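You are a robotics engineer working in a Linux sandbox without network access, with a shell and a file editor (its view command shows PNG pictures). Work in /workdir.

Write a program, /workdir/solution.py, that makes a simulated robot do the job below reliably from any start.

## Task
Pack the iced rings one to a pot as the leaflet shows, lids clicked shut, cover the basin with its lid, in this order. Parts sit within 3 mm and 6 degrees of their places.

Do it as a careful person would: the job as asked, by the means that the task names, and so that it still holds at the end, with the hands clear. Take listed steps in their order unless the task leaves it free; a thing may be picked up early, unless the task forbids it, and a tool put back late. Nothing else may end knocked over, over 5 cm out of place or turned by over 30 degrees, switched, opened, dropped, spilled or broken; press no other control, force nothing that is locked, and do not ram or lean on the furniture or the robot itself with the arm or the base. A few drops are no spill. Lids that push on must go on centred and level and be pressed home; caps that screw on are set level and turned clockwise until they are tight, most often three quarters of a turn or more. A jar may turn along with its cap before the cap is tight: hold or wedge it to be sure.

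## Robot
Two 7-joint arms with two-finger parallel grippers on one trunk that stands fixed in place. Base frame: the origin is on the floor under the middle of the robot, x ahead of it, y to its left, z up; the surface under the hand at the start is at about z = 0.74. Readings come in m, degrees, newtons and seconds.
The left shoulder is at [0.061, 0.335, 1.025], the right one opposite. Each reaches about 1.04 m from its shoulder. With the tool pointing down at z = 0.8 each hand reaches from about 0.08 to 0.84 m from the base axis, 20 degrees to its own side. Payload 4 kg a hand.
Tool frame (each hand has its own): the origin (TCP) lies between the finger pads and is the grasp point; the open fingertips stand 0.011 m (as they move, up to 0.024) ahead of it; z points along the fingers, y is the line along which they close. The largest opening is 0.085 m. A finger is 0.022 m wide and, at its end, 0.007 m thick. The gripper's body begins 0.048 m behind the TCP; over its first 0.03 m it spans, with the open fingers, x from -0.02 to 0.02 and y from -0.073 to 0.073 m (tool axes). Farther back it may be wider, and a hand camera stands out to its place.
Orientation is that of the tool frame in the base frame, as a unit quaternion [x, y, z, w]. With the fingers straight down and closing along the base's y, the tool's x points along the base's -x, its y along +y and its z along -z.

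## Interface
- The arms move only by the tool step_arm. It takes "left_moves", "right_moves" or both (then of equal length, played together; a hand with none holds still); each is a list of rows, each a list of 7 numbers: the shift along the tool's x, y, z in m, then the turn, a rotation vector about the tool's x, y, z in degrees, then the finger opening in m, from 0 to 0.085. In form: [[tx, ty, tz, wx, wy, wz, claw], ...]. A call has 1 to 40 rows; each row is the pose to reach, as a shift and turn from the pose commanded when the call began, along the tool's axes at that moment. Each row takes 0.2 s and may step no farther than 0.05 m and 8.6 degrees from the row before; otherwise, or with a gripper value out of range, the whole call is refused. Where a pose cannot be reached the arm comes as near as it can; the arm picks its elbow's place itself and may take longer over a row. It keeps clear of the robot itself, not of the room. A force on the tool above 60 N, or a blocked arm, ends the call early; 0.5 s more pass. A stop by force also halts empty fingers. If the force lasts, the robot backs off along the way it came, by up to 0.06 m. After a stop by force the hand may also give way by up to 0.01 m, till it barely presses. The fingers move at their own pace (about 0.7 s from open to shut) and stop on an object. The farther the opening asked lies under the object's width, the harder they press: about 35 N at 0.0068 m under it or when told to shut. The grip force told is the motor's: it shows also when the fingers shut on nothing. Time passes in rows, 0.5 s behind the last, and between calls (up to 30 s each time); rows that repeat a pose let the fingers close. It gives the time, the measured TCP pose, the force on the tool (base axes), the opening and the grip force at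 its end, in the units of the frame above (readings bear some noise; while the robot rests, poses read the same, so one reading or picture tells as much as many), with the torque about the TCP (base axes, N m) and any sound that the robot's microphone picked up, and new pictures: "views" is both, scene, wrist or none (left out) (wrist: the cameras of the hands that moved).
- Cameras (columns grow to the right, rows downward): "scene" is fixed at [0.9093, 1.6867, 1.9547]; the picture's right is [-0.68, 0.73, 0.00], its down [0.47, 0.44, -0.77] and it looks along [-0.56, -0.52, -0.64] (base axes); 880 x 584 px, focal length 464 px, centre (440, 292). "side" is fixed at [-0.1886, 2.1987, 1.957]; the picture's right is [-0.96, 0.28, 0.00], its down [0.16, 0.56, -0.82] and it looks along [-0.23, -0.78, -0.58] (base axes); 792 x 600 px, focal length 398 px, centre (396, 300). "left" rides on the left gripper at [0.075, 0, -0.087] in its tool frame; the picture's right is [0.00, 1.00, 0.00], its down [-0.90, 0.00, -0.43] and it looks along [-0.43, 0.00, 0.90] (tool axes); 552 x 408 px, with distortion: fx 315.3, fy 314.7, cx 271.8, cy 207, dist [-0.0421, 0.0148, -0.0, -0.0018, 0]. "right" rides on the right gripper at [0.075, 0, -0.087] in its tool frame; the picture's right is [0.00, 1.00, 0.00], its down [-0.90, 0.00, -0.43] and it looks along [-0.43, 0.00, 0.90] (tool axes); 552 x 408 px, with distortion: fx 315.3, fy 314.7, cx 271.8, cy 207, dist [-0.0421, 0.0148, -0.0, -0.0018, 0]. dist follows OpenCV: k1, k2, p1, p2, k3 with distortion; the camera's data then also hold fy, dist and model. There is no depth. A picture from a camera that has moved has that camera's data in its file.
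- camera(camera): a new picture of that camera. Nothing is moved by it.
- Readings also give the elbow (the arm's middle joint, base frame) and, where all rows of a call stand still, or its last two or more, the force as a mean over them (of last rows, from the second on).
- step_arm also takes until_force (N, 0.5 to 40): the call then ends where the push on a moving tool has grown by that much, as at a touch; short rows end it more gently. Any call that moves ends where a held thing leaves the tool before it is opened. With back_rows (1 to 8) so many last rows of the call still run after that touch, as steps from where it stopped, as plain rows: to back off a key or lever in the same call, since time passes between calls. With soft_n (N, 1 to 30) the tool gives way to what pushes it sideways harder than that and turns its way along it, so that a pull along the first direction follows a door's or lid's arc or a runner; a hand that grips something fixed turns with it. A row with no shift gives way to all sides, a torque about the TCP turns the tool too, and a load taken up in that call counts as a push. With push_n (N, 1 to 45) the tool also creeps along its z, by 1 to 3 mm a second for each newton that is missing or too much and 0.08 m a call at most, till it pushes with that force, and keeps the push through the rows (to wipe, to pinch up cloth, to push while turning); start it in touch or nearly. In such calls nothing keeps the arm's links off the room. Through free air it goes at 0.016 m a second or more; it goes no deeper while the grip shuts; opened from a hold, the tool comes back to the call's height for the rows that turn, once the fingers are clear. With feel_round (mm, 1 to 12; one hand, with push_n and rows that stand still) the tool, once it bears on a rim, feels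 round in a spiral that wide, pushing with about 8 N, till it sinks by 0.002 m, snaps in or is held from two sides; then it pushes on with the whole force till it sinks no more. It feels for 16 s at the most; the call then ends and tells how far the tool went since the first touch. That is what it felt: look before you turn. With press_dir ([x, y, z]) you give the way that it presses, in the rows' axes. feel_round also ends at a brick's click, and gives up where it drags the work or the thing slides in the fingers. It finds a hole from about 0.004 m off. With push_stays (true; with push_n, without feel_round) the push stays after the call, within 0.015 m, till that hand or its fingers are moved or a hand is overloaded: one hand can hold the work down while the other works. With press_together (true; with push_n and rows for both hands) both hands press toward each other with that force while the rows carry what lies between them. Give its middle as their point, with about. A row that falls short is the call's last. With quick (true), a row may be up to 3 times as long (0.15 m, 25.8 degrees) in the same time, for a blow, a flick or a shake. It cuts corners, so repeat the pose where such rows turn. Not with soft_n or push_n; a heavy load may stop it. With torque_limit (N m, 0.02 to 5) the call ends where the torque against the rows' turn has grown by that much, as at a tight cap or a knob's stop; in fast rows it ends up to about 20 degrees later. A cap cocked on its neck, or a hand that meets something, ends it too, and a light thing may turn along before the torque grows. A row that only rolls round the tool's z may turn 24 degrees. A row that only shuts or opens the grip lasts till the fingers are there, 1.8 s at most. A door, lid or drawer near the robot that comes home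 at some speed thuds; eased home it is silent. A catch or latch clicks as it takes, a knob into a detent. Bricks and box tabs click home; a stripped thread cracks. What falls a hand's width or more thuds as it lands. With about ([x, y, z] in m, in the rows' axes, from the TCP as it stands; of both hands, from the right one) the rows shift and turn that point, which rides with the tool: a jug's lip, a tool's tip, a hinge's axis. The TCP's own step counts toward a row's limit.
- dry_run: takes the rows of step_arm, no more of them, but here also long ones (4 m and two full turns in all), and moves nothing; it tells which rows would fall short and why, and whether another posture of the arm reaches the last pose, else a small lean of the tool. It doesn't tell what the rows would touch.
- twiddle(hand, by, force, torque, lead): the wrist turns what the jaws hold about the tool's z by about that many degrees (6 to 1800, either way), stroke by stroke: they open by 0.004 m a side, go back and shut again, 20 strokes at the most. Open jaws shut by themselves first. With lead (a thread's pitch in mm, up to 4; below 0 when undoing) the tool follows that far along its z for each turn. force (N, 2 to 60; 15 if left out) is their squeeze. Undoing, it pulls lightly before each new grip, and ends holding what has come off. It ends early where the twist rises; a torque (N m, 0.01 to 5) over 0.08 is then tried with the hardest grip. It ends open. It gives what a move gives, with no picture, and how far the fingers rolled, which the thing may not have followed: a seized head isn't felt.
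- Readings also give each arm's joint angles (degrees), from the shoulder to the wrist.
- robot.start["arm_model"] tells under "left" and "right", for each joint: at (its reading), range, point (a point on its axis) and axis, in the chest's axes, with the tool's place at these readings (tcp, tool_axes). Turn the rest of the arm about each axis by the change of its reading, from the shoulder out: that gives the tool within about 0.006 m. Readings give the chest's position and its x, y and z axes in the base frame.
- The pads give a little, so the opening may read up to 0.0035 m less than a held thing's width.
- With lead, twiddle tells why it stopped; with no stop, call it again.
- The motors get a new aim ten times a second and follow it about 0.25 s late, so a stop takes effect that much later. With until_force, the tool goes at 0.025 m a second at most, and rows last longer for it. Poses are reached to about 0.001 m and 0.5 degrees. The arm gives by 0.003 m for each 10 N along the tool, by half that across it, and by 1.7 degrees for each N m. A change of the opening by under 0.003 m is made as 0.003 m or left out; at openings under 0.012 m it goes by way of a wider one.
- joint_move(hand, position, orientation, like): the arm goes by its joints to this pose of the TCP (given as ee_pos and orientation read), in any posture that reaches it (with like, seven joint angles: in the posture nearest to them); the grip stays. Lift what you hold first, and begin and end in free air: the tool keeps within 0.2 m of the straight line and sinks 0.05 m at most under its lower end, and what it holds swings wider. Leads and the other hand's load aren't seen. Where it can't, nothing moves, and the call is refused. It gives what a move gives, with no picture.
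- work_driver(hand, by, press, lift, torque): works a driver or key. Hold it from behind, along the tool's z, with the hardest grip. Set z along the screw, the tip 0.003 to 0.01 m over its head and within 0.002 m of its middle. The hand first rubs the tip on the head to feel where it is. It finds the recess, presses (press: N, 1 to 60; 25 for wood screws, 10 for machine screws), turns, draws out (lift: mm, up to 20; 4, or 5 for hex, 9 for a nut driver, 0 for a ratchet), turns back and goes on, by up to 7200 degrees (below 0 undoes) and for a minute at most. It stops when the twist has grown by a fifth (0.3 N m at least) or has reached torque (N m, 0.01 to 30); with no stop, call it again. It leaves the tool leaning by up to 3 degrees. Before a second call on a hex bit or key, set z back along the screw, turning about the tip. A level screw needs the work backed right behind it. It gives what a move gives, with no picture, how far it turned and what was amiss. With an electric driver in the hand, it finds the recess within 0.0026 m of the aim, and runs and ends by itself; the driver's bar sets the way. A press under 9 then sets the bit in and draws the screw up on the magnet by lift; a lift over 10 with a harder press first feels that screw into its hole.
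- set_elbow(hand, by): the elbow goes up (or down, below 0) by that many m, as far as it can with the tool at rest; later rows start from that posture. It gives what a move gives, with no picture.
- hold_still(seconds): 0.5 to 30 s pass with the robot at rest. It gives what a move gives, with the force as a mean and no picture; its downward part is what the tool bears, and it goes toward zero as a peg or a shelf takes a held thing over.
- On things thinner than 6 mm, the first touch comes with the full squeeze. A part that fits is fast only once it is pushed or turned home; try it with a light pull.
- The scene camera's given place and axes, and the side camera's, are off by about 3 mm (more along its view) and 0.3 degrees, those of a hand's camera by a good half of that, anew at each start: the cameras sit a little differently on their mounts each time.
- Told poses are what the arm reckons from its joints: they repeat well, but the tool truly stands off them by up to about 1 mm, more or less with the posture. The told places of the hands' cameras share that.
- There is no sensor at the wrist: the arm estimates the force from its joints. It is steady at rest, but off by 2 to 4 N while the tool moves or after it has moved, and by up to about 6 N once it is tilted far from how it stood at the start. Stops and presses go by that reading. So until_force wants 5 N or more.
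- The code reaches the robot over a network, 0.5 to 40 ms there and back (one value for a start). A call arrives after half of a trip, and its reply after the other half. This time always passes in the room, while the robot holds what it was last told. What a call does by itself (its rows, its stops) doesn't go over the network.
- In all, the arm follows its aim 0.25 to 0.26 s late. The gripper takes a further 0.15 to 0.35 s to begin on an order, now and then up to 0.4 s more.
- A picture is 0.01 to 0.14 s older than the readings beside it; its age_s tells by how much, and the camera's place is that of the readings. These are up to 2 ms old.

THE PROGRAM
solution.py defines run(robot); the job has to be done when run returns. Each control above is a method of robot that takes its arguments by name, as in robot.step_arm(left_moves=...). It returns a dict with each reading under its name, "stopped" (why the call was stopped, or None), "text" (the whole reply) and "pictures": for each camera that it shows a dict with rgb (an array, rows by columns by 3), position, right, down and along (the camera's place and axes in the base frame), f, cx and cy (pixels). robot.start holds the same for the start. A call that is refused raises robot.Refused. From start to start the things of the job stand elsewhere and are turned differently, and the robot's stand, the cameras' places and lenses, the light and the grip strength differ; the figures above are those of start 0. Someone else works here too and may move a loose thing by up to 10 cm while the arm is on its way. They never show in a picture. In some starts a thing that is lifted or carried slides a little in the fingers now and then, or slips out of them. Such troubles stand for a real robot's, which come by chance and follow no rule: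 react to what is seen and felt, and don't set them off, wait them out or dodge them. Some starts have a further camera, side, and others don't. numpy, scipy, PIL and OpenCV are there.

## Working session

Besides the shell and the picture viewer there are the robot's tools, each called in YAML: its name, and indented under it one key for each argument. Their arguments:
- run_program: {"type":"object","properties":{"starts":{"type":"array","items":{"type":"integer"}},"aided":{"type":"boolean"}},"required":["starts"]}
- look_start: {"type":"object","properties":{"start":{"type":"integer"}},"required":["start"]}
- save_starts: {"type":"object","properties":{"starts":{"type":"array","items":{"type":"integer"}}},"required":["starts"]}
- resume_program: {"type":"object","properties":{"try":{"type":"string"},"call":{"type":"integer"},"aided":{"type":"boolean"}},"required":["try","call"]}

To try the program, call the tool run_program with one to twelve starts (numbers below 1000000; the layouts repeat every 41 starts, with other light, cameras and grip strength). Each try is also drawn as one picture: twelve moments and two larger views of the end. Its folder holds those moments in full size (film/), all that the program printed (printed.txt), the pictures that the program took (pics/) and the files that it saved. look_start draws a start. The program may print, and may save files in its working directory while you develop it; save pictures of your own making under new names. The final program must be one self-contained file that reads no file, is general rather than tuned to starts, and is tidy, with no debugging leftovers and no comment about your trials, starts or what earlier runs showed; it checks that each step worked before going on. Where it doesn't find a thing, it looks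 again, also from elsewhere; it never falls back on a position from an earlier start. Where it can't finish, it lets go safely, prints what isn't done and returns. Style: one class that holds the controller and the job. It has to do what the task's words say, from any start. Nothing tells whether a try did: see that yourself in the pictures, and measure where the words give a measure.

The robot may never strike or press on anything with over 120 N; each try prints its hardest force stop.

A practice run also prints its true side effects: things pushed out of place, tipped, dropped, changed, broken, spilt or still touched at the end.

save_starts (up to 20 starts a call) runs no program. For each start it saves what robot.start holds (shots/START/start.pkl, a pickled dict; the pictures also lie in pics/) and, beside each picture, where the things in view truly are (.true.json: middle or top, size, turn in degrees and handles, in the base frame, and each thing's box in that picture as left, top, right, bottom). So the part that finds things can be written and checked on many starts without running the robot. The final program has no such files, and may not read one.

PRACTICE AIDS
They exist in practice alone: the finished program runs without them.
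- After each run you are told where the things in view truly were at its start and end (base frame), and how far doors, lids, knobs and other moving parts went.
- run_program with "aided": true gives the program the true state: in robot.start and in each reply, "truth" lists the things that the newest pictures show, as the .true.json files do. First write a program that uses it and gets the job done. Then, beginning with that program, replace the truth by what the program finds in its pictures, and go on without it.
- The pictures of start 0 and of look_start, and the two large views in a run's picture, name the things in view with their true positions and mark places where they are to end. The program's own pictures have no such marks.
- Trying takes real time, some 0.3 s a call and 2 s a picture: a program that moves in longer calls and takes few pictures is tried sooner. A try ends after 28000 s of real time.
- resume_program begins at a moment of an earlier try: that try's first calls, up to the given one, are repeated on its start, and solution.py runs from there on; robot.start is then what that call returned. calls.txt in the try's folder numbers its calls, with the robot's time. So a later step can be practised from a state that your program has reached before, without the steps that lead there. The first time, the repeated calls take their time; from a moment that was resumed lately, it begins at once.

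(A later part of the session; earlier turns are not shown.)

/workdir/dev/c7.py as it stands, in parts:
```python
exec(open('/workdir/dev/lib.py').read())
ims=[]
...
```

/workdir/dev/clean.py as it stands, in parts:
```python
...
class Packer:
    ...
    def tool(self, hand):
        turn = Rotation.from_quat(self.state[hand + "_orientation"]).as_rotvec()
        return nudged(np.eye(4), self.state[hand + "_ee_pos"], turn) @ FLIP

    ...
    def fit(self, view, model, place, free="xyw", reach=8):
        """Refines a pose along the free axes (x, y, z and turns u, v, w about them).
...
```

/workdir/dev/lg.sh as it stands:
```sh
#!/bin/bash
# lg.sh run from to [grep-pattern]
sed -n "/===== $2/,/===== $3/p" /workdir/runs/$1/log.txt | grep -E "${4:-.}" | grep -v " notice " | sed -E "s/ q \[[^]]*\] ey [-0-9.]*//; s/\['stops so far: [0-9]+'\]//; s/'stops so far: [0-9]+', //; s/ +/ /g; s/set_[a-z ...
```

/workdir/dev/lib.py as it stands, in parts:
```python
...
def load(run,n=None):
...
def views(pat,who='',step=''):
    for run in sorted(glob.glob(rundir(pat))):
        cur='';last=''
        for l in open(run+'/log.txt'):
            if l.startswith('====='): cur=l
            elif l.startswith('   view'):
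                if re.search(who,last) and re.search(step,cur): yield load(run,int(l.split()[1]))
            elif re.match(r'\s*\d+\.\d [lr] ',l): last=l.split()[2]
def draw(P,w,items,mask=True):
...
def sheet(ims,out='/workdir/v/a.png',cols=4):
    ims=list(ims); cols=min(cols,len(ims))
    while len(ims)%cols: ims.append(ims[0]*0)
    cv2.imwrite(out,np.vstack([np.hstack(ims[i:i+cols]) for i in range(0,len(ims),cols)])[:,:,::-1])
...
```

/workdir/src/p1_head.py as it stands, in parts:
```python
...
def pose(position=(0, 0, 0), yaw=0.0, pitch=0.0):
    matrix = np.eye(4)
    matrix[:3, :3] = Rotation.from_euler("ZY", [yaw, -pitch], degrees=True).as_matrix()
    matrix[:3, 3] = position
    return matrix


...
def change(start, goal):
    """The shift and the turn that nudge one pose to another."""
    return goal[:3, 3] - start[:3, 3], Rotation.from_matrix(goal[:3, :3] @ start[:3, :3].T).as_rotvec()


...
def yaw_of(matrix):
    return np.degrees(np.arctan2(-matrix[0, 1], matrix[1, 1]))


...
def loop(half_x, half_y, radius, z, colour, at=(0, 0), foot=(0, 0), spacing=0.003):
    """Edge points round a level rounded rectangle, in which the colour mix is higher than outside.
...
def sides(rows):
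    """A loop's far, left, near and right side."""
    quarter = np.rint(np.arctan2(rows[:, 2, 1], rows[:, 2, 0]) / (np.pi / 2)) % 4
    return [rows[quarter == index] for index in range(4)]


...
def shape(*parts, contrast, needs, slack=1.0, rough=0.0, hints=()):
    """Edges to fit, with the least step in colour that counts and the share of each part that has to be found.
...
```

run_program:
  starts: [54,56,61,32,55,57,59,36]
  aided: true

```text
start 54: the program ran to its end; ended at 213 s after 61 calls; force stops 0; side effects: none; picture: runs/026_start54/film.png
truly, at the start (base frame, m): filling board middle [0.665, -0.015, 0.748], turned -90.0 degrees; biscuit pot middle [0.435, -0.248, 0.756], turned -90.0 degrees; iced ring middle [0.581, 0.353, 0.75], turned 8.0 degrees; biscuit pot middle [0.412, -0.336, 0.756], turned 10.0 degrees; iced ring middle [0.535, 0.242, 0.75], turned 58.0 degrees; biscuit pot middle [0.414, -0.436, 0.756], turned 82.0 degrees; iced ring middle [0.588, 0.301, 0.75], turned 108.0 degrees; biscuit pot middle [0.514, -0.247, 0.756], turned -90.0 degrees; iced ring middle [0.515, 0.397, 0.75], turned 158.0 degrees; biscuit pot middle [0.514, -0.333, 0.756], turned -90.0 degrees; iced ring middle [0.595, 0.25, 0.75], turned -152.0 degrees; biscuit pot middle [0.515, -0.419, 0.756], turned -90.0 degrees; iced ring middle [0.521, 0.345, 0.75], turned -102.0 degrees; flavour sign middle [0.735, -0.332, 0.774], turned -90.0 degrees; pot lid middle [0.593, -0.247, 0.752], turned -90.0 degrees; pot lid middle [0.593, -0.333, 0.752], turned -90.0 degrees
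truly, at the end (base frame, m): filling board middle [0.665, -0.015, 0.748], turned -90.0 degrees; biscuit pot middle [0.435, -0.248, 0.756], turned -90.0 degrees; biscuit pot middle [0.412, -0.336, 0.756], turned 10.0 degrees; biscuit pot middle [0.414, -0.436, 0.756], turned 82.0 degrees; biscuit pot middle [0.514, -0.247, 0.756], turned -90.0 degrees; biscuit pot middle [0.514, -0.333, 0.756], turned -90.0 degrees; biscuit pot middle [0.515, -0.419, 0.756], turned -90.0 degrees; flavour sign middle [0.743, -0.015, 0.777], turned -90.0 degrees; pot lid middle [0.593, -0.247, 0.752], turned -90.0 degrees; pot lid middle [0.593, -0.333, 0.752], turned -90.0 degrees; pot lid middle [0.594, -0.419, 0.752], turned -90.0 degrees; pot lid middle [0.672, -0.247, 0.752], turned -90.0 degrees; pot lid middle [0.672, -0.333, 0.752], turned -90.0 degrees; pot lid middle [0.673, -0.419, 0.752], turned -90.0 degrees; shallow blue basin middle [0.555, 0.323, 0.769], turned 8.0 degrees; wide blue lid middle [0.555, 0.323, 0.815], turned -82.0 degrees
The job is done.

start 56: the program ran to its end; ended at 220 s after 64 calls; force stops 0; side effects: none; picture: runs/026_start56/film.png
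truly, at the start (base frame, m): filling board middle [0.776, 0.107, 0.748], turned -89.0 degrees; biscuit pot middle [0.513, -0.187, 0.756], turned -27.0 degrees; iced ring middle [0.628, 0.451, 0.75], turned 149.0 degrees; biscuit pot middle [0.52, -0.265, 0.756], turned -79.0 degrees; iced ring middle [0.732, 0.51, 0.75], turned -161.0 degrees; biscuit pot middle [0.54, -0.36, 0.756], turned -84.0 degrees; iced ring middle [0.654, 0.496, 0.75], turned -111.0 degrees; biscuit pot middle [0.601, -0.181, 0.756], turned -84.0 degrees; iced ring middle [0.653, 0.376, 0.75], turned -61.0 degrees; biscuit pot middle [0.61, -0.267, 0.756], turned -84.0 degrees; iced ring middle [0.681, 0.541, 0.75], turned -11.0 degrees; biscuit pot middle [0.615, -0.338, 0.756], turned 19.0 degrees; iced ring middle [0.679, 0.42, 0.75], turned 39.0 degrees; flavour sign middle [0.829, -0.244, 0.774], turned -84.0 degrees; pot lid middle [0.679, -0.173, 0.752], turned -84.0 degrees; pot lid middle [0.688, -0.259, 0.752], turned -84.0 degrees
truly, at the end (base frame, m): filling board middle [0.776, 0.107, 0.748], turned -89.0 degrees; biscuit pot middle [0.513, -0.187, 0.756], turned -27.0 degrees; biscuit pot middle [0.52, -0.265, 0.756], turned -79.0 degrees; biscuit pot middle [0.54, -0.36, 0.756], turned -84.0 degrees; biscuit pot middle [0.601, -0.181, 0.756], turned -84.0 degrees; biscuit pot middle [0.61, -0.267, 0.756], turned -84.0 degrees; biscuit pot middle [0.615, -0.338, 0.756], turned 19.0 degrees; flavour sign middle [0.854, 0.108, 0.777], turned -89.0 degrees; pot lid middle [0.679, -0.173, 0.752], turned -84.0 degrees; pot lid middle [0.688, -0.259, 0.752], turned -84.0 degrees; pot lid middle [0.697, -0.344, 0.752], turned -84.0 degrees; pot lid middle [0.758, -0.165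, 0.752], turned -84.0 degrees; pot lid middle [0.767, -0.251, 0.752], turned -84.0 degrees; pot lid middle [0.776, -0.336, 0.752], turned -84.0 degrees; shallow blue basin middle [0.667, 0.458, 0.769], turned 149.0 degrees; wide blue lid middle [0.667, 0.458, 0.815], turned -121.0 degrees
The job is done.

start 61: the program ran to its end; ended at 217 s after 61 calls; force stops 0; side effects: none; picture: runs/026_start61/film.png
truly, at the start (base frame, m): filling board middle [0.776, 0.004, 0.748], turned -90.0 degrees; biscuit pot middle [0.51, -0.265, 0.756], turned -87.0 degrees; iced ring middle [0.66, 0.329, 0.75], turned -118.0 degrees; biscuit pot middle [0.514, -0.351, 0.756], turned -87.0 degrees; iced ring middle [0.597, 0.431, 0.75], turned -68.0 degrees; biscuit pot middle [0.519, -0.437, 0.756], turned -87.0 degrees; iced ring middle [0.614, 0.354, 0.75], turned -18.0 degrees; biscuit pot middle [0.589, -0.261, 0.756], turned -87.0 degrees; iced ring middle [0.734, 0.357, 0.75], turned 32.0 degrees; biscuit pot middle [0.593, -0.347, 0.756], turned -87.0 degrees; iced ring middle [0.568, 0.379, 0.75], turned 82.0 degrees; biscuit pot middle [0.598, -0.433, 0.756], turned -87.0 degrees; iced ring middle [0.688, 0.382, 0.75], turned 132.0 degrees; flavour sign middle [0.814, -0.336, 0.774], turned -87.0 degrees; pot lid middle [0.668, -0.257, 0.752], turned -87.0 degrees; pot lid middle [0.672, -0.343, 0.752], turned -87.0 degrees
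truly, at the end (base frame, m): filling board middle [0.776, 0.004, 0.748], turned -90.0 degrees; biscuit pot middle [0.51, -0.265, 0.756], turned -87.0 degrees; iced ring middle [0.66, 0.329, 0.75], turned -118.0 degrees; biscuit pot middle [0.514, -0.351, 0.756], turned -87.0 degrees; iced ring middle [0.597, 0.431, 0.75], turned -68.0 degrees; biscuit pot middle [0.519, -0.437, 0.756], turned -87.0 degrees; iced ring middle [0.614, 0.354, 0.75], turned -18.0 degrees; biscuit pot middle [0.589, -0.261, 0.756], turned -87.0 degrees; iced ring middle [0.734, 0.357, 0.75], turned 32.0 degrees; biscuit pot middle [0.593, -0.347, 0.756], turned -87.0 degrees; iced ring middle [0.568, 0.379, 0.75], turned 82.0 degrees; biscuit pot middle [0.598, -0.433, 0.756], turned -87.0 degrees; iced ring middle [0.688, 0.382, 0.75], turned 132.0 degrees; flavour sign middle [0.855, 0.003, 0.777], turned -90.0 degrees; pot lid middle [0.668, -0.257, 0.752], turned -87.0 degrees; pot lid middle [0.672, -0.343, 0.752], turned -87.0 degrees
The job is done.

start 32: the program ran to its end; ended at 398 s after 127 calls; force stops 0; side effects: none; picture: runs/026_start32/film.png
truly, at the start (base frame, m): filling board middle [0.665, 0.041, 0.748], turned -91.0 degrees; biscuit pot middle [0.397, -0.216, 0.756], turned 130.0 degrees; iced ring middle [0.652, 0.392, 0.75], turned -87.0 degrees; biscuit pot middle [0.412, -0.316, 0.756], turned 128.0 degrees; iced ring middle [0.544, 0.446, 0.75], turned -37.0 degrees; biscuit pot middle [0.441, -0.389, 0.756], turned -82.0 degrees; iced ring middle [0.6, 0.389, 0.75], turned 13.0 degrees; biscuit pot middle [0.496, -0.208, 0.756], turned -82.0 degrees; iced ring middle [0.7, 0.455, 0.75], turned 63.0 degrees; biscuit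 pot middle [0.508, -0.293, 0.756], turned -82.0 degrees; iced ring middle [0.548, 0.386, 0.75], turned 113.0 degrees; biscuit pot middle [0.519, -0.378, 0.756], turned -82.0 degrees; iced ring middle [0.648, 0.452, 0.75], turned 163.0 degrees; flavour sign middle [0.727, -0.263, 0.774], turned -82.0 degrees; pot lid middle [0.574, -0.197, 0.752], turned -82.0 degrees; pot lid middle [0.586, -0.282, 0.752], turned -82.0 degrees
truly, at the end (base frame, m): filling board middle [0.665, 0.041, 0.748], turned -91.0 degrees; biscuit pot middle [0.397, -0.216, 0.756], turned 130.0 degrees; iced ring middle [0.651, 0.392, 0.75], turned -87.0 degrees; biscuit pot middle [0.412, -0.316, 0.756], turned 128.0 degrees; biscuit pot middle [0.441, -0.389, 0.756], turned -82.0 degrees; iced ring middle [0.599, 0.389, 0.75], turned 13.0 degrees; biscuit pot middle [0.496, -0.208, 0.756], turned -82.0 degrees; biscuit pot middle [0.508, -0.293, 0.756], turned -82.0 degrees; iced ring middle [0.547, 0.386, 0.75], turned 113.0 degrees; biscuit pot middle [0.519, -0.378, 0.756], turned -82.0 degrees; flavour sign middle [0.743, 0.041, 0.777], turned -91.0 degrees; pot lid middle [0.574, -0.197, 0.752], turned -82.0 degrees; pot lid middle [0.586, -0.282, 0.752], turned -82.0 degrees; pot lid middle [0.597, -0.368, 0.752], turned -82.0 degrees; pot lid middle [0.653, -0.187, 0.752], turned -82.0 degrees; pot lid middle [0.664, -0.272, 0.752], turned -82.0 degrees
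cover the basin: the basin lid does not sink into its seat
cover the basin: the basin lid is not where it was
cover the basin: the basin lid is not where it was
cover the basin: the basin lid does not sink into its seat
cover the basin: the basin lid is not where it was
The job is done.

start 55: the program ran to its end; ended at 213 s after 61 calls; force stops 0; side effects: none; picture: runs/026_start55/film.png
truly, at the start (base frame, m): filling board middle [0.628, 0.135, 0.748], turned -89.0 degrees; biscuit pot middle [0.369, -0.143, 0.756], turned -16.0 degrees; iced ring middle [0.408, 0.484, 0.75], turned 94.0 degrees; biscuit pot middle [0.354, -0.226, 0.756], turned 167.0 degrees; iced ring middle [0.517, 0.432, 0.75], turned 144.0 degrees; biscuit pot middle [0.361, -0.328, 0.756], turned -96.0 degrees; iced ring middle [0.46, 0.488, 0.75], turned -166.0 degrees; biscuit pot middle [0.457, -0.165, 0.756], turned -96.0 degrees; iced ring middle [0.361, 0.42, 0.75], turned -116.0 degrees; biscuit pot middle [0.449, -0.25, 0.756], turned -96.0 degrees; iced ring middle [0.512, 0.492, 0.75], turned -66.0 degrees; biscuit pot middle [0.44, -0.336, 0.756], turned -96.0 degrees; iced ring middle [0.413, 0.424, 0.75], turned -16.0 degrees; flavour sign middle [0.668, -0.272, 0.774], turned -96.0 degrees; pot lid middle [0.536, -0.173, 0.752], turned -96.0 degrees; pot lid middle [0.527, -0.258, 0.752], turned -96.0 degrees
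truly, at the end (base frame, m): filling board middle [0.628, 0.135, 0.748], turned -89.0 degrees; biscuit pot middle [0.369, -0.143, 0.756], turned -16.0 degrees; iced ring middle [0.408, 0.484, 0.75], turned 94.0 degrees; biscuit pot middle [0.353, -0.226, 0.756], turned 167.0 degrees; iced ring middle [0.517, 0.432, 0.75], turned 144.0 degrees; biscuit pot middle [0.361, -0.328, 0.756], turned -96.0 degrees; iced ring middle [0.46, 0.488, 0.75], turned -166.0 degrees; biscuit pot middle [0.457, -0.165, 0.756], turned -96.0 degrees; iced ring middle [0.361, 0.42, 0.75], turned -116.0 degrees; biscuit pot middle [0.449, -0.25, 0.756], turned -96.0 degrees; iced ring middle [0.512, 0.492, 0.75], turned -66.0 degrees; biscuit pot middle [0.44, -0.336, 0.756], turned -96.0 degrees; iced ring middle [0.413, 0.424, 0.75], turned -15.0 degrees; flavour sign middle [0.706, 0.137, 0.777], turned -89.0 degrees; pot lid middle [0.536, -0.173, 0.752], turned -96.0 degrees; pot lid middle [0.527, -0.258, 0.752], turned -96.0 degrees
The job is done.

start 57: the program ran to its end; ended at 369 s after 129 calls; force stops 0; side effects: none; picture: runs/026_start57/film.png
truly, at the start (base frame, m): filling board middle [0.72, 0.096, 0.748], turned -93.0 degrees; biscuit pot middle [0.453, -0.142, 0.756], turned 55.0 degrees; iced ring middle [0.541, 0.432, 0.75], turned 128.0 degrees; biscuit pot middle [0.475, -0.225, 0.756], turned -91.0 degrees; iced ring middle [0.66, 0.449, 0.75], turned 178.0 degrees; biscuit pot middle [0.473, -0.311, 0.756], turned -91.0 degrees; iced ring middle [0.582, 0.464, 0.75], turned -132.0 degrees; biscuit pot middle [0.556, -0.141, 0.756], turned -91.0 degrees; iced ring middle [0.537, 0.352, 0.75], turned -82.0 degrees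; biscuit pot middle [0.554, -0.226, 0.756], turned -91.0 degrees; iced ring middle [0.623, 0.496, 0.75], turned -32.0 degrees; biscuit pot middle [0.552, -0.312, 0.756], turned -91.0 degrees; iced ring middle [0.578, 0.384, 0.75], turned 18.0 degrees; flavour sign middle [0.775, -0.231, 0.774], turned -91.0 degrees; pot lid middle [0.635, -0.142, 0.752], turned -91.0 degrees; pot lid middle [0.633, -0.228, 0.752], turned -91.0 degrees
truly, at the end (base frame, m): filling board middle [0.72, 0.096, 0.748], turned -93.0 degrees; biscuit pot middle [0.453, -0.142, 0.756], turned 55.0 degrees; iced ring middle [0.541, 0.432, 0.75], turned 128.0 degrees; biscuit pot middle [0.475, -0.225, 0.756], turned -91.0 degrees; iced ring middle [0.66, 0.449, 0.75], turned 178.0 degrees; biscuit pot middle [0.473, -0.311, 0.756], turned -91.0 degrees; iced ring middle [0.582, 0.464, 0.75], turned -132.0 degrees; biscuit pot middle [0.556, -0.141, 0.756], turned -91.0 degrees; iced ring middle [0.537, 0.352, 0.75], turned -82.0 degrees; biscuit pot middle [0.554, -0.226, 0.756], turned -91.0 degrees; iced ring middle [0.623, 0.496, 0.75], turned -32.0 degrees; biscuit pot middle [0.552, -0.312, 0.756], turned -91.0 degrees; iced ring middle [0.578, 0.384, 0.75], turned 18.0 degrees; flavour sign middle [0.798, 0.092, 0.777], turned -93.0 degrees; pot lid middle [0.635, -0.142, 0.752], turned -91.0 degrees; pot lid middle [0.633, -0.228, 0.752], turned -91.0 degrees
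cover the basin: the basin lid does not sink into its seat
cover the basin: the basin lid is not where it was
cover the basin: the basin lid is not where it was
cover the basin: the basin lid is not where it was
cover the basin: the basin lid is not where it was
cover the basin: the basin lid is not where it was
cover the basin: the basin lid is not where it was
cover the basin: the basin lid is not where it was
cover the basin: the basin lid is not properly in the fingers
Not done: cover the basin.

start 59: the program ran to its end; ended at 213 s after 61 calls; force stops 0; side effects: none; picture: runs/026_start59/film.png
truly, at the start (base frame, m): filling board middle [0.765, 0.035, 0.748], turned -90.0 degrees; biscuit pot middle [0.517, -0.195, 0.756], turned -89.0 degrees; iced ring middle [0.663, 0.332, 0.75], turned -106.0 degrees; biscuit pot middle [0.518, -0.281, 0.756], turned -89.0 degrees; iced ring middle [0.58, 0.419, 0.75], turned -56.0 degrees; biscuit pot middle [0.495, -0.37, 0.756], turned 29.0 degrees; iced ring middle [0.613, 0.347, 0.75], turned -6.0 degrees; biscuit pot middle [0.596, -0.194, 0.756], turned -89.0 degrees; iced ring middle [0.73, 0.376, 0.75], turned 44.0 degrees; biscuit pot middle [0.597, -0.28, 0.756], turned -89.0 degrees; iced ring middle [0.563, 0.361, 0.75], turned 94.0 degrees; biscuit pot middle [0.597, -0.355, 0.756], turned 95.0 degrees; iced ring middle [0.68, 0.39, 0.75], turned 144.0 degrees; flavour sign middle [0.818, -0.278, 0.774], turned -89.0 degrees; pot lid middle [0.675, -0.193, 0.752], turned -89.0 degrees; pot lid middle [0.676, -0.279, 0.752], turned -89.0 degrees
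truly, at the end (base frame, m): filling board middle [0.765, 0.035, 0.748], turned -90.0 degrees; biscuit pot middle [0.517, -0.195, 0.756], turned -89.0 degrees; iced ring middle [0.663, 0.332, 0.75], turned -106.0 degrees; biscuit pot middle [0.518, -0.281, 0.756], turned -89.0 degrees; biscuit pot middle [0.495, -0.37, 0.756], turned 29.0 degrees; iced ring middle [0.613, 0.347, 0.75], turned -6.0 degrees; biscuit pot middle [0.596, -0.194, 0.756], turned -89.0 degrees; iced ring middle [0.73, 0.376, 0.75], turned 44.0 degrees; biscuit pot middle [0.597, -0.28, 0.756], turned -89.0 degrees; biscuit pot middle [0.597, -0.355, 0.756], turned 95.0 degrees; flavour sign middle [0.844, 0.035, 0.777], turned -90.0 degrees; pot lid middle [0.675, -0.193, 0.752], turned -89.0 degrees; pot lid middle [0.676, -0.279, 0.752], turned -89.0 degrees; pot lid middle [0.677, -0.365, 0.752], turned -89.0 degrees; pot lid middle [0.754, -0.193, 0.752], turned -89.0 degrees; pot lid middle [0.755, -0.279, 0.752], turned -89.0 degrees
The job is done.

start 36: the program ran to its end; ended at 308 s after 98 calls; force stops 0; side effects: none; picture: runs/026_start36/film.png
truly, at the start (base frame, m): filling board middle [0.78, 0.091, 0.748], turned -90.0 degrees; biscuit pot middle [0.514, -0.166, 0.756], turned -83.0 degrees; iced ring middle [0.609, 0.428, 0.75], turned 125.0 degrees; biscuit pot middle [0.524, -0.251, 0.756], turned -83.0 degrees; iced ring middle [0.729, 0.439, 0.75], turned 175.0 degrees; biscuit pot middle [0.512, -0.343, 0.756], turned 82.0 degrees; iced ring middle [0.652, 0.458, 0.75], turned -135.0 degrees; biscuit pot middle [0.592, -0.156, 0.756], turned -83.0 degrees; iced ring middle [0.602, 0.349, 0.75], turned -85.0 degrees; biscuit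 pot middle [0.603, -0.242, 0.756], turned -83.0 degrees; iced ring middle [0.694, 0.488, 0.75], turned -35.0 degrees; biscuit pot middle [0.603, -0.341, 0.756], turned 129.0 degrees; iced ring middle [0.644, 0.379, 0.75], turned 15.0 degrees; flavour sign middle [0.822, -0.215, 0.774], turned -83.0 degrees; pot lid middle [0.671, -0.147, 0.752], turned -83.0 degrees; pot lid middle [0.681, -0.232, 0.752], turned -83.0 degrees
truly, at the end (base frame, m): filling board middle [0.78, 0.091, 0.748], turned -90.0 degrees; biscuit pot middle [0.514, -0.166, 0.756], turned -83.0 degrees; biscuit pot middle [0.524, -0.251, 0.756], turned -83.0 degrees; iced ring middle [0.729, 0.439, 0.75], turned 175.0 degrees; biscuit pot middle [0.512, -0.343, 0.756], turned 82.0 degrees; biscuit pot middle [0.592, -0.156, 0.756], turned -83.0 degrees; iced ring middle [0.602, 0.349, 0.75], turned -85.0 degrees; biscuit pot middle [0.603, -0.242, 0.756], turned -83.0 degrees; biscuit pot middle [0.603, -0.341, 0.756], turned 129.0 degrees; iced ring middle [0.644, 0.379, 0.75], turned 15.0 degrees; flavour sign middle [0.859, 0.091, 0.777], turned -90.0 degrees; pot lid middle [0.671, -0.147, 0.752], turned -83.0 degrees; pot lid middle [0.681, -0.232, 0.752], turned -83.0 degrees; pot lid middle [0.692, -0.318, 0.752], turned -83.0 degrees; pot lid middle [0.749, -0.137, 0.752], turned -83.0 degrees; pot lid middle [0.759, -0.223, 0.752], turned -83.0 degrees
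cover the basin: the basin lid does not sink into its seat
cover the basin: the basin lid is not where it was
cover the basin: the basin lid is not where it was
The job is done.
```

```bash
cd /workdir && for s in 54 56 61 32 55 57 59 36; do echo "--- $s"; grep -E "LEAN|AFTER|LIFTED" runs/026_start$s/log.txt | cut -c1-170; done; W=150 dev/lg.sh 026_start57 "cover the" "clear" "fit|lower|!!!!|seize|release" | head -50
```

```text
--- 54
LEAN 0.1 [ 0.3  0.  -0.6] [([0.665, -0.015, 0.748], 0), ([0.743, -0.015, 0.777], 0)]
AFTER [([0.665, -0.015, 0.748], 0), ([0.743, -0.015, 0.777], 0)]
LIFTED 23 []
--- 56
LEAN -0.1 [-0.  -0.5 -0.7] [([0.776, 0.107, 0.748], 0), ([0.854, 0.108, 0.777], 0)]
AFTER [([0.776, 0.107, 0.748], 0), ([0.854, 0.108, 0.777], 0)]
LIFTED 24 []
--- 61
LEAN -0.1 [ 0.7 -0.3 -0.6] [([0.776, 0.004, 0.748], 0), ([0.855, 0.003, 0.777], 0)]
AFTER [([0.776, 0.004, 0.748], 0), ([0.855, 0.003, 0.777], 0)]
LIFTED 23 []
--- 32
LEAN 0.0 [-0.3  0.3 -0.8] [([0.665, 0.041, 0.748], 0), ([0.743, 0.041, 0.777], 0)]
AFTER [([0.665, 0.041, 0.748], 0), ([0.743, 0.041, 0.777], 0)]
LIFTED 23 []
LIFTED 36 []
LIFTED 47 []
--- 55
LEAN -0.2 [-0.   0.4 -1.1] [([0.628, 0.135, 0.748], 0), ([0.706, 0.137, 0.777], 0)]
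AFTER [([0.628, 0.135, 0.748], 0), ([0.706, 0.137, 0.777], 0)]
LIFTED 23 []
--- 57
LEAN -0.4 [-0.6  0.7 -0.5] [([0.72, 0.096, 0.748], 0), ([0.798, 0.092, 0.777], 1)]
AFTER [([0.72, 0.096, 0.748], 0), ([0.798, 0.092, 0.777], 0)]
LIFTED 23 []
--- 59
LEAN -0.2 [ 0.7  0.3 -0.6] [([0.765, 0.035, 0.748], 0), ([0.844, 0.035, 0.777], 0)]
AFTER [([0.765, 0.035, 0.748], 0), ([0.844, 0.035, 0.777], 0)]
LIFTED 23 []
--- 36
LEAN -0.2 [ 0.3  0.3 -0.3] [([0.78, 0.091, 0.748], 0), ([0.859, 0.091, 0.777], 0)]
AFTER [([0.78, 0.091, 0.748], 0), ([0.859, 0.091, 0.777], 0)]
LIFTED 23 []
LIFTED 36 []
 fit BASIN spot ok sup 1.00 sh 1.00 [0.5814 0.423 0.7966] y38.1 d [-0.1 -0.1 0.2] 
 fit COVER spot ok sup 1.00 sh 1.00 [0.5096 0.084 0.7448] y90.0 d [-0.4 -0.2 0.4] 
 fit COVER still_there ok sup 1.00 sh 0.70 [0.5107 0.0839 0.7444] y90.0 d [ 1. -0.1 0. ] 
 180.1 l take>take>lower n29 p [0.5094 0.0875 0.8254] y-75 pi24 e [-0.4 0.2 -0. ] 0.1 F [-1.3, 2.1, 1.6] w 0.0452 0.0 
 fit COVER take ok sup 1.00 sh 0.57 [0.5107 0.0844 0.7444] y90.0 d [-0. 0.5 0. ] 
 182.9 l take>take>seize>lower n11 p [0.5096 0.0882 0.8004] y-75 pi24 e [-0.2 0.4 -0. ] 0.2 F [-1.4, 0.4, 0.7] w 0.0452 0.1 
 184.9 l take>take>seize n3 p [0.5097 0.088 0.8011] y-75 pi24 e [0. 0. 0.7] 0.1 F [-0.3, 0.4, 2.3] w 0.0257 27.9 
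 fit BASIN still_there ok sup 1.00 sh 0.26 [0.5811 0.4225 0.7964] y38.1 d [-0.2 -0.5 0. ] 
 199.8 l lower n9 p [0.5791 0.4198 0.8604] y53 pi24 e [0.3 0.2 0.3] 0.2 F [2.0, 2.7, -0.4] w 0.0257 27.9 
 201.8 l lower n14 p [0.5793 0.4197 0.8579] y53 pi24 e [0.5 0.1 9.8] 0.2 F [1.9, 2.7, 1.2] w 0.0257 28.3 ["stopped in row 8 (left hand): the force on 
!!!! RuntimeError('the basin lid does not sink into its seat')
 213.3 l recover>put_back>lower n25 p [0.5089 0.087 0.8073] y-75 pi24 e [-0.8 -1. 6.2] 0.5 F [-0.3, 2.1, 2.8] w 0.0257 28.1 ["stopped in row 21 (left 
 214.8 l recover>put_back>release>release n3 p [0.5087 0.0881 0.8074] y-75 pi24 e [-0.2 1.1 0.1] 0.2 F [0.0, 2.6, 1.4] w 0.0449 0.1 
 216.7 l recover>put_back>release>release>rise n7 p [0.5093 0.0883 0.8519] y-75 pi24 e [ 0.5 0.9 -0.4] 0.1 F [-0.5, 0.2, 1.5] w 0.0449 0.1 
 fit BASIN see_knob ok sup 1.00 sh 1.00 [0.5814 0.423 0.7964] y38.1 d [0.2 0.6 0. ] 
 fit COVER_ASKEW see_knob ok sup 0.54 sh 1.00 [0.577 0.4221 0.7954] y38.1 d [-4.2 -0.4 0. ] 
 233.0 l uncover>take>take>lower n10 p [0.5742 0.4241 0.8762] y-37 pi24 e [ 0.1 -0.1 -0.2] 0.0 F [0.1, 3.4, 2.8] w 0.0449 0.1 
 fit COVER_ASKEW take NO sup 0.27 sh 1.00 [0.5783 0.4184 0.7954] y38.1 d [ 1.3 -3.7 0. ] 
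!!!! RuntimeError('the basin lid is not where it was')
 fit BASIN see_knob ok sup 1.00 sh 1.00 [0.5814 0.4234 0.7964] y38.1 d [0.2 1. 0. ] 
 fit COVER_ASKEW see_knob ok sup 0.52 sh 1.00 [0.5751 0.4223 0.7954] y38.1 d [-6. -0.2 0. ] 
 249.1 l uncover>take>take>lower n10 p [0.5729 0.4191 0.8759] y53 pi24 e [-0.1 -0.3 -0.5] 0.1 F [1.3, 2.3, 0.3] w 0.0452 0.0 
 fit COVER_ASKEW take NO sup 0.06 sh 1.00 [0.5751 0.4223 0.7954] y38.1 d [0. 0. 0.] 
!!!! RuntimeError('the basin lid is not where it was')
 fit BASIN see_knob ok sup 1.00 sh 1.00 [0.5812 0.4232 0.7964] y38.1 d [0.1 0.7 0. ] 
 fit COVER_ASKEW see_knob ok sup 0.56 sh 1.00 [0.5766 0.4221 0.7954] y38.1 d [-4.5 -0.3 0. ] 
 265.9 l uncover>take>take>lower n10 p [0.5741 0.4194 0.8765] y53 pi24 e [-0.4 0.1 0.1] 0.3 F [-0.2, 2.6, 2.4] w 0.0452 0.1 
 fit COVER_ASKEW take NO sup 0.33 sh 1.00 [0.5813 0.4205 0.7954] y38.1 d [ 4.7 -1.7 0. ] 
!!!! RuntimeError('the basin lid is not where it was')
 fit BASIN see_knob ok sup 1.00 sh 1.00 [0.5813 0.4232 0.7964] y38.1 d [0.1 0.7 0. ] 
 fit COVER_ASKEW see_knob ok sup 0.50 sh 1.00 [0.5771 0.4236 0.7954] y38.1 d [-4. 1.1 0. ] 
 282.2 l uncover>take>take>lower n10 p [0.5748 0.4249 0.8772] y-37 pi24 e [ 0.5 -0.8 0.8] 0.2 F [-1.9, 2.2, 0.6] w 0.0452 0.2 
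 fit COVER_ASKEW take NO sup 0.31 sh 1.00 [0.5785 0.4207 0.7954] y38.1 d [ 1.3 -2.9 0. ] 
!!!! RuntimeError('the basin lid is not where it was')
 fit BASIN see_knob ok sup 1.00 sh 1.00 [0.5813 0.4232 0.7964] y38.1 d [0.1 0.7 0. ] 
 fit COVER_ASKEW see_knob ok sup 0.56 sh 1.00 [0.5761 0.4221 0.7954] y38.1 d [-5. -0.4 0. ] 
 297.4 l uncover>take>take>lower n10 p [0.5732 0.424 0.8765] y-37 pi24 e [-0.1 -0.2 0.1] 0.2 F [-0.1, 3.0, 1.4] w 0.0452 0.1 
 fit COVER_ASKEW take NO sup 0.33 sh 1.00 [0.5782 0.4194 0.7954] y38.1 d [ 2. -2.6 0. ] 
!!!! RuntimeError('the basin lid is not where it was')
 fit BASIN see_knob ok sup 1.00 sh 1.00 [0.5812 0.4232 0.7964] y38.1 d [0. 0.7 0. ] 
 fit COVER_ASKEW see_knob ok sup 0.52 sh 1.00 [0.5766 0.4217 0.7954] y38.1 d [-4.5 -0.8 0. ] 
 313.3 l uncover>take>take>lower n10 p [0.5742 0.419 0.8762] y53 pi24 e [-0.3 0.1 -0.2] 0.1 F [-1.1, 3.1, 2.1] w 0.0452 0.1 
 fit COVER_ASKEW take NO sup 0.06 sh 1.00 [0.5766 0.4217 0.7954] y38.1 d [0. 0. 0.] 
!!!! RuntimeError('the basin lid is not where it was')
 fit BASIN see_knob ok sup 1.00 sh 1.00 [0.5811 0.4229 0.7964] y38.1 d [-0.1 0.4 0. ] 
 fit COVER_ASKEW see_knob NO sup 0.42 sh 1.00 [0.577 0.4224 0.7954] y38.1 d [-4.1 -0.1 0. ] 
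 fit COVER_ASKEW see_knob ok sup 0.58 sh 1.00 [0.6127 0.4789 0.7954] y38.1 d [ 1.5 -0.6 0. ] 
 fit COVER_ASKEW see_knob ok sup 0.58 sh 1.00 [0.5411 0.3642 0.7954] y38.1 d [-1. -2.8 0. ] 
 fit COVER_ASKEW see_knob ok sup 0.58 sh 1.00 [0.5805 0.455 0.7954] y38.1 d [2.4 1. 0. ] 
 fit BASIN spot ok sup 1.00 sh 1.00 [0.5817 0.4232 0.7965] y38.1 d [0.5 0.7 0.1] 
```

```bash
cd /workdir && cat > dev/c8.py <<'EOF'
exec(open('/workdir/dev/lib.py').read())
ims=[]
K=0.035
HELD=shape(*sides(loop(0.1345, 0.0835, 0.0206, -K, (-1, 0, 1), spacing=0.005)),contrast=4, needs=0.5, slack=2)
for P,w in views('026_*','take>travel$','cover the'):
    T=w.tool@P.load.held@pose((0,0,K)); A=pose(yaw=yaw_of(w.tool))[:3,:3]; out=''
    for fr in ('uvw','xyzuvw'):
        s=P.fit(w,HELD,T,fr,reach=24); sh,tu=change(T,s.place); rim=(s.place-T)@[0,0,-K,1]
        out+=f' | sup {s.support:.2f} sh {s.shown:.2f} knob {(sh@A*1e3).round(1)} turn {np.degrees(tu@A).round(1)} rim {(rim[:3]@A*1e3).round(1)}'
    print(w.name[:8],'flat',round((yaw_of(w.tool)-yaw_of(T))%180),out)
    ims.append(draw(P,w,[(HELD,T)]))
sheet(ims[:12],cols=3)
EOF
python3 dev/c8.py; grep -H "seize n3" runs/026*/log.txt | grep " l " | cut -c1-170
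```

```text
32/v023  flat 15  | sup 1.00 sh 0.48 knob [0. 0. 0.] turn [ 0.  -0.1 -0.1] rim [ 0.  0. -0.] | sup 1.00 sh 0.48 knob [ 0.3 -0.1 -0.2] turn [ 0.1 -0.  -0.1] rim [ 0.3 -0.  -0.2]
32/v036  flat 45  | sup 1.00 sh 0.57 knob [0. 0. 0.] turn [-0.1 -0.1  0.1] rim [ 0. -0.  0.] | sup 1.00 sh 0.57 knob [ 0.1  0.3 -0.1] turn [-0.2 -0.   0.1] rim [ 0.1  0.1 -0.1]
32/v047  flat 45  | sup 1.00 sh 0.52 knob [0. 0. 0.] turn [-0.1  0.   0.1] rim [-0.  -0.1  0. ] | sup 1.00 sh 0.53 knob [ 0.3  0.  -0.4] turn [-0.2  0.1  0. ] rim [ 0.2 -0.1 -0.4]
36/v023  flat 105  | sup 1.00 sh 0.60 knob [0. 0. 0.] turn [-0.2 -0.2  0.1] rim [ 0.1 -0.1  0. ] | sup 1.00 sh 0.60 knob [ 0.2 -0.4  0.1] turn [-0.   0.   0.2] rim [ 0.1 -0.4  0.1]
36/v036  flat 105  | sup 0.40 sh 0.62 knob [0. 0. 0.] turn [-0.3 -0.3  0.1] rim [ 0.2 -0.2  0. ] | sup 0.47 sh 0.63 knob [ 0.4 -0.6 -0.1] turn [0.  0.1 0.1] rim [ 0.3 -0.6 -0.1]
54/v023  flat 75  | sup 1.00 sh 0.62 knob [0. 0. 0.] turn [ 0.2 -0.   0. ] rim [0.  0.1 0. ] | sup 1.00 sh 0.62 knob [ 0.1  0.8 -0.1] turn [-0.1  0.1 -0.1] rim [ 0.   0.8 -0.1]
55/v023  flat 45  | sup 1.00 sh 0.54 knob [0. 0. 0.] turn [-0.  -0.1 -0. ] rim [ 0. -0.  0.] | sup 1.00 sh 0.55 knob [ 0.5 -0.2 -0.6] turn [-0.1 -0.  -0.1] rim [ 0.5 -0.3 -0.6]
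56/v024  flat 105  | sup 1.00 sh 0.58 knob [0. 0. 0.] turn [0.4 0.4 0.4] rim [-0.2  0.2  0. ] | sup 1.00 sh 0.59 knob [-0.1  1.  -0.5] turn [-0.   0.1  0.3] rim [-0.1  1.  -0.5]
57/v023  flat 15  | sup 1.00 sh 0.47 knob [0. 0. 0.] turn [ 1.  -0.9  0.1] rim [0.5 0.6 0. ] | sup 1.00 sh 0.47 knob [1.  1.1 0.2] turn [ 0.1 -0.1  0.1] rim [1.1 1.2 0.2]
59/v023  flat 45  | sup 1.00 sh 0.58 knob [0. 0. 0.] turn [ 0.1 -0.4 -0.1] rim [0.2 0.1 0. ] | sup 1.00 sh 0.58 knob [ 0.5  0.6 -0.2] turn [-0.3 -0.  -0.1] rim [ 0.5  0.5 -0.2]
61/v023  flat 45  | sup 1.00 sh 0.54 knob [0. 0. 0.] turn [0.2 0.1 0.1] rim [-0.   0.1  0. ] | sup 1.00 sh 0.55 knob [-0.2  0.8 -0.4] turn [-0.3 -0.1 -0. ] rim [-0.1  0.7 -0.4]
runs/026_start32/log.txt: 189.9 l set_cover>take>take>seize n3 p [0.4586 0.0382 0.8007] y-75 pi24 e [0.3 0.  0.3] 0.2 F [0.8, -2.5, 4.2] w 0.0256 25.4 q [ -1  44 -38 114 
runs/026_start32/log.txt: 288.6 l set_cover>take>take>seize n3 p [0.4566 0.0372 0.8007] y-45 pi24 e [-0.  -0.2  0.2] 0.2 F [1.5, -1.0, 1.0] w 0.0256 25.8 q [ 26  35 -10 1
runs/026_start32/log.txt: 371.2 l set_cover>take>take>seize n3 p [0.4569 0.0348 0.8004] y-45 pi16 e [-0.1 -0.2  0.3] 0.1 F [0.1, -0.5, 3.2] w 0.0256 25.3 q [ 16  39 -27 1
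runs/026_start36/log.txt: 186.3 l set_cover>take>take>seize n3 p [0.5567 0.0831 0.801 ] y15 pi24 e [ 0.3 -0.9  0.6] 0.2 F [0.3, 1.5, 4.6] w 0.0255 43.7 q [ 36  42  -1 102
runs/026_start36/log.txt: 280.3 l set_cover>take>take>seize n3 p [0.5583 0.083  0.7999] y15 pi8 e [ 0.1 -0.2  0.7] 0.2 F [0.2, -0.5, 2.8] w 0.0255 43.7 q [ 22  46 -12  89
runs/026_start54/log.txt: 188.5 l set_cover>take>take>seize n3 p [ 0.4558 -0.0138  0.8008] y-15 pi24 e [-0.2  0.1  0.3] 0.1 F [0.1, -0.9, 0.0] w 0.0255 39.5 q [ 34  40 -2
runs/026_start55/log.txt: 186.9 l set_cover>take>take>seize n3 p [0.4072 0.0883 0.8007] y-45 pi24 e [0.1 0.4 0.2] 0.2 F [-1.7, -0.7, 1.6] w 0.0255 34.9 q [-127  -35 -144 
runs/026_start56/log.txt: 193.6 l set_cover>take>take>seize n3 p [0.5544 0.0839 0.8008] y15 pi24 e [-0.3 -0.3  0.5] 0.2 F [-0.8, -0.3, 5.7] w 0.0257 37.4 q [ 37  42   0 1
runs/026_start57/log.txt: 184.9 l set_cover>take>take>seize n3 p [0.5097 0.088  0.8011] y-75 pi24 e [0.  0.  0.7] 0.1 F [-0.3, 0.4, 2.3] w 0.0257 27.9 q [-10  47 -40 108 
runs/026_start57/log.txt: 365.6 l set_cover>uncover>take>take>seize n3 p [0.5774 0.4246 0.8541] y-7 pi8 e [ 0.   0.1 -0.1] 0.4 F [-0.6, 2.7, 2.6] w 0.0183 0.0 q [-13  36 
runs/026_start59/log.txt: 187.7 l set_cover>take>take>seize n3 p [0.5566 0.0375 0.8007] y-45 pi24 e [-0.1 -0.1  0.3] 0.1 F [-0.2, -0.4, 3.4] w 0.0255 30.0 q [ 13  43 -21 
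runs/026_start61/log.txt: 191.2 l set_cover>take>take>seize n3 p [ 0.5583 -0.0128  0.8008] y-45 pi24 e [0.3 0.2 0.5] 0.4 F [2.8, -2.1, 0.8] w 0.0256 25.5 q [ 19  45 -20  
```

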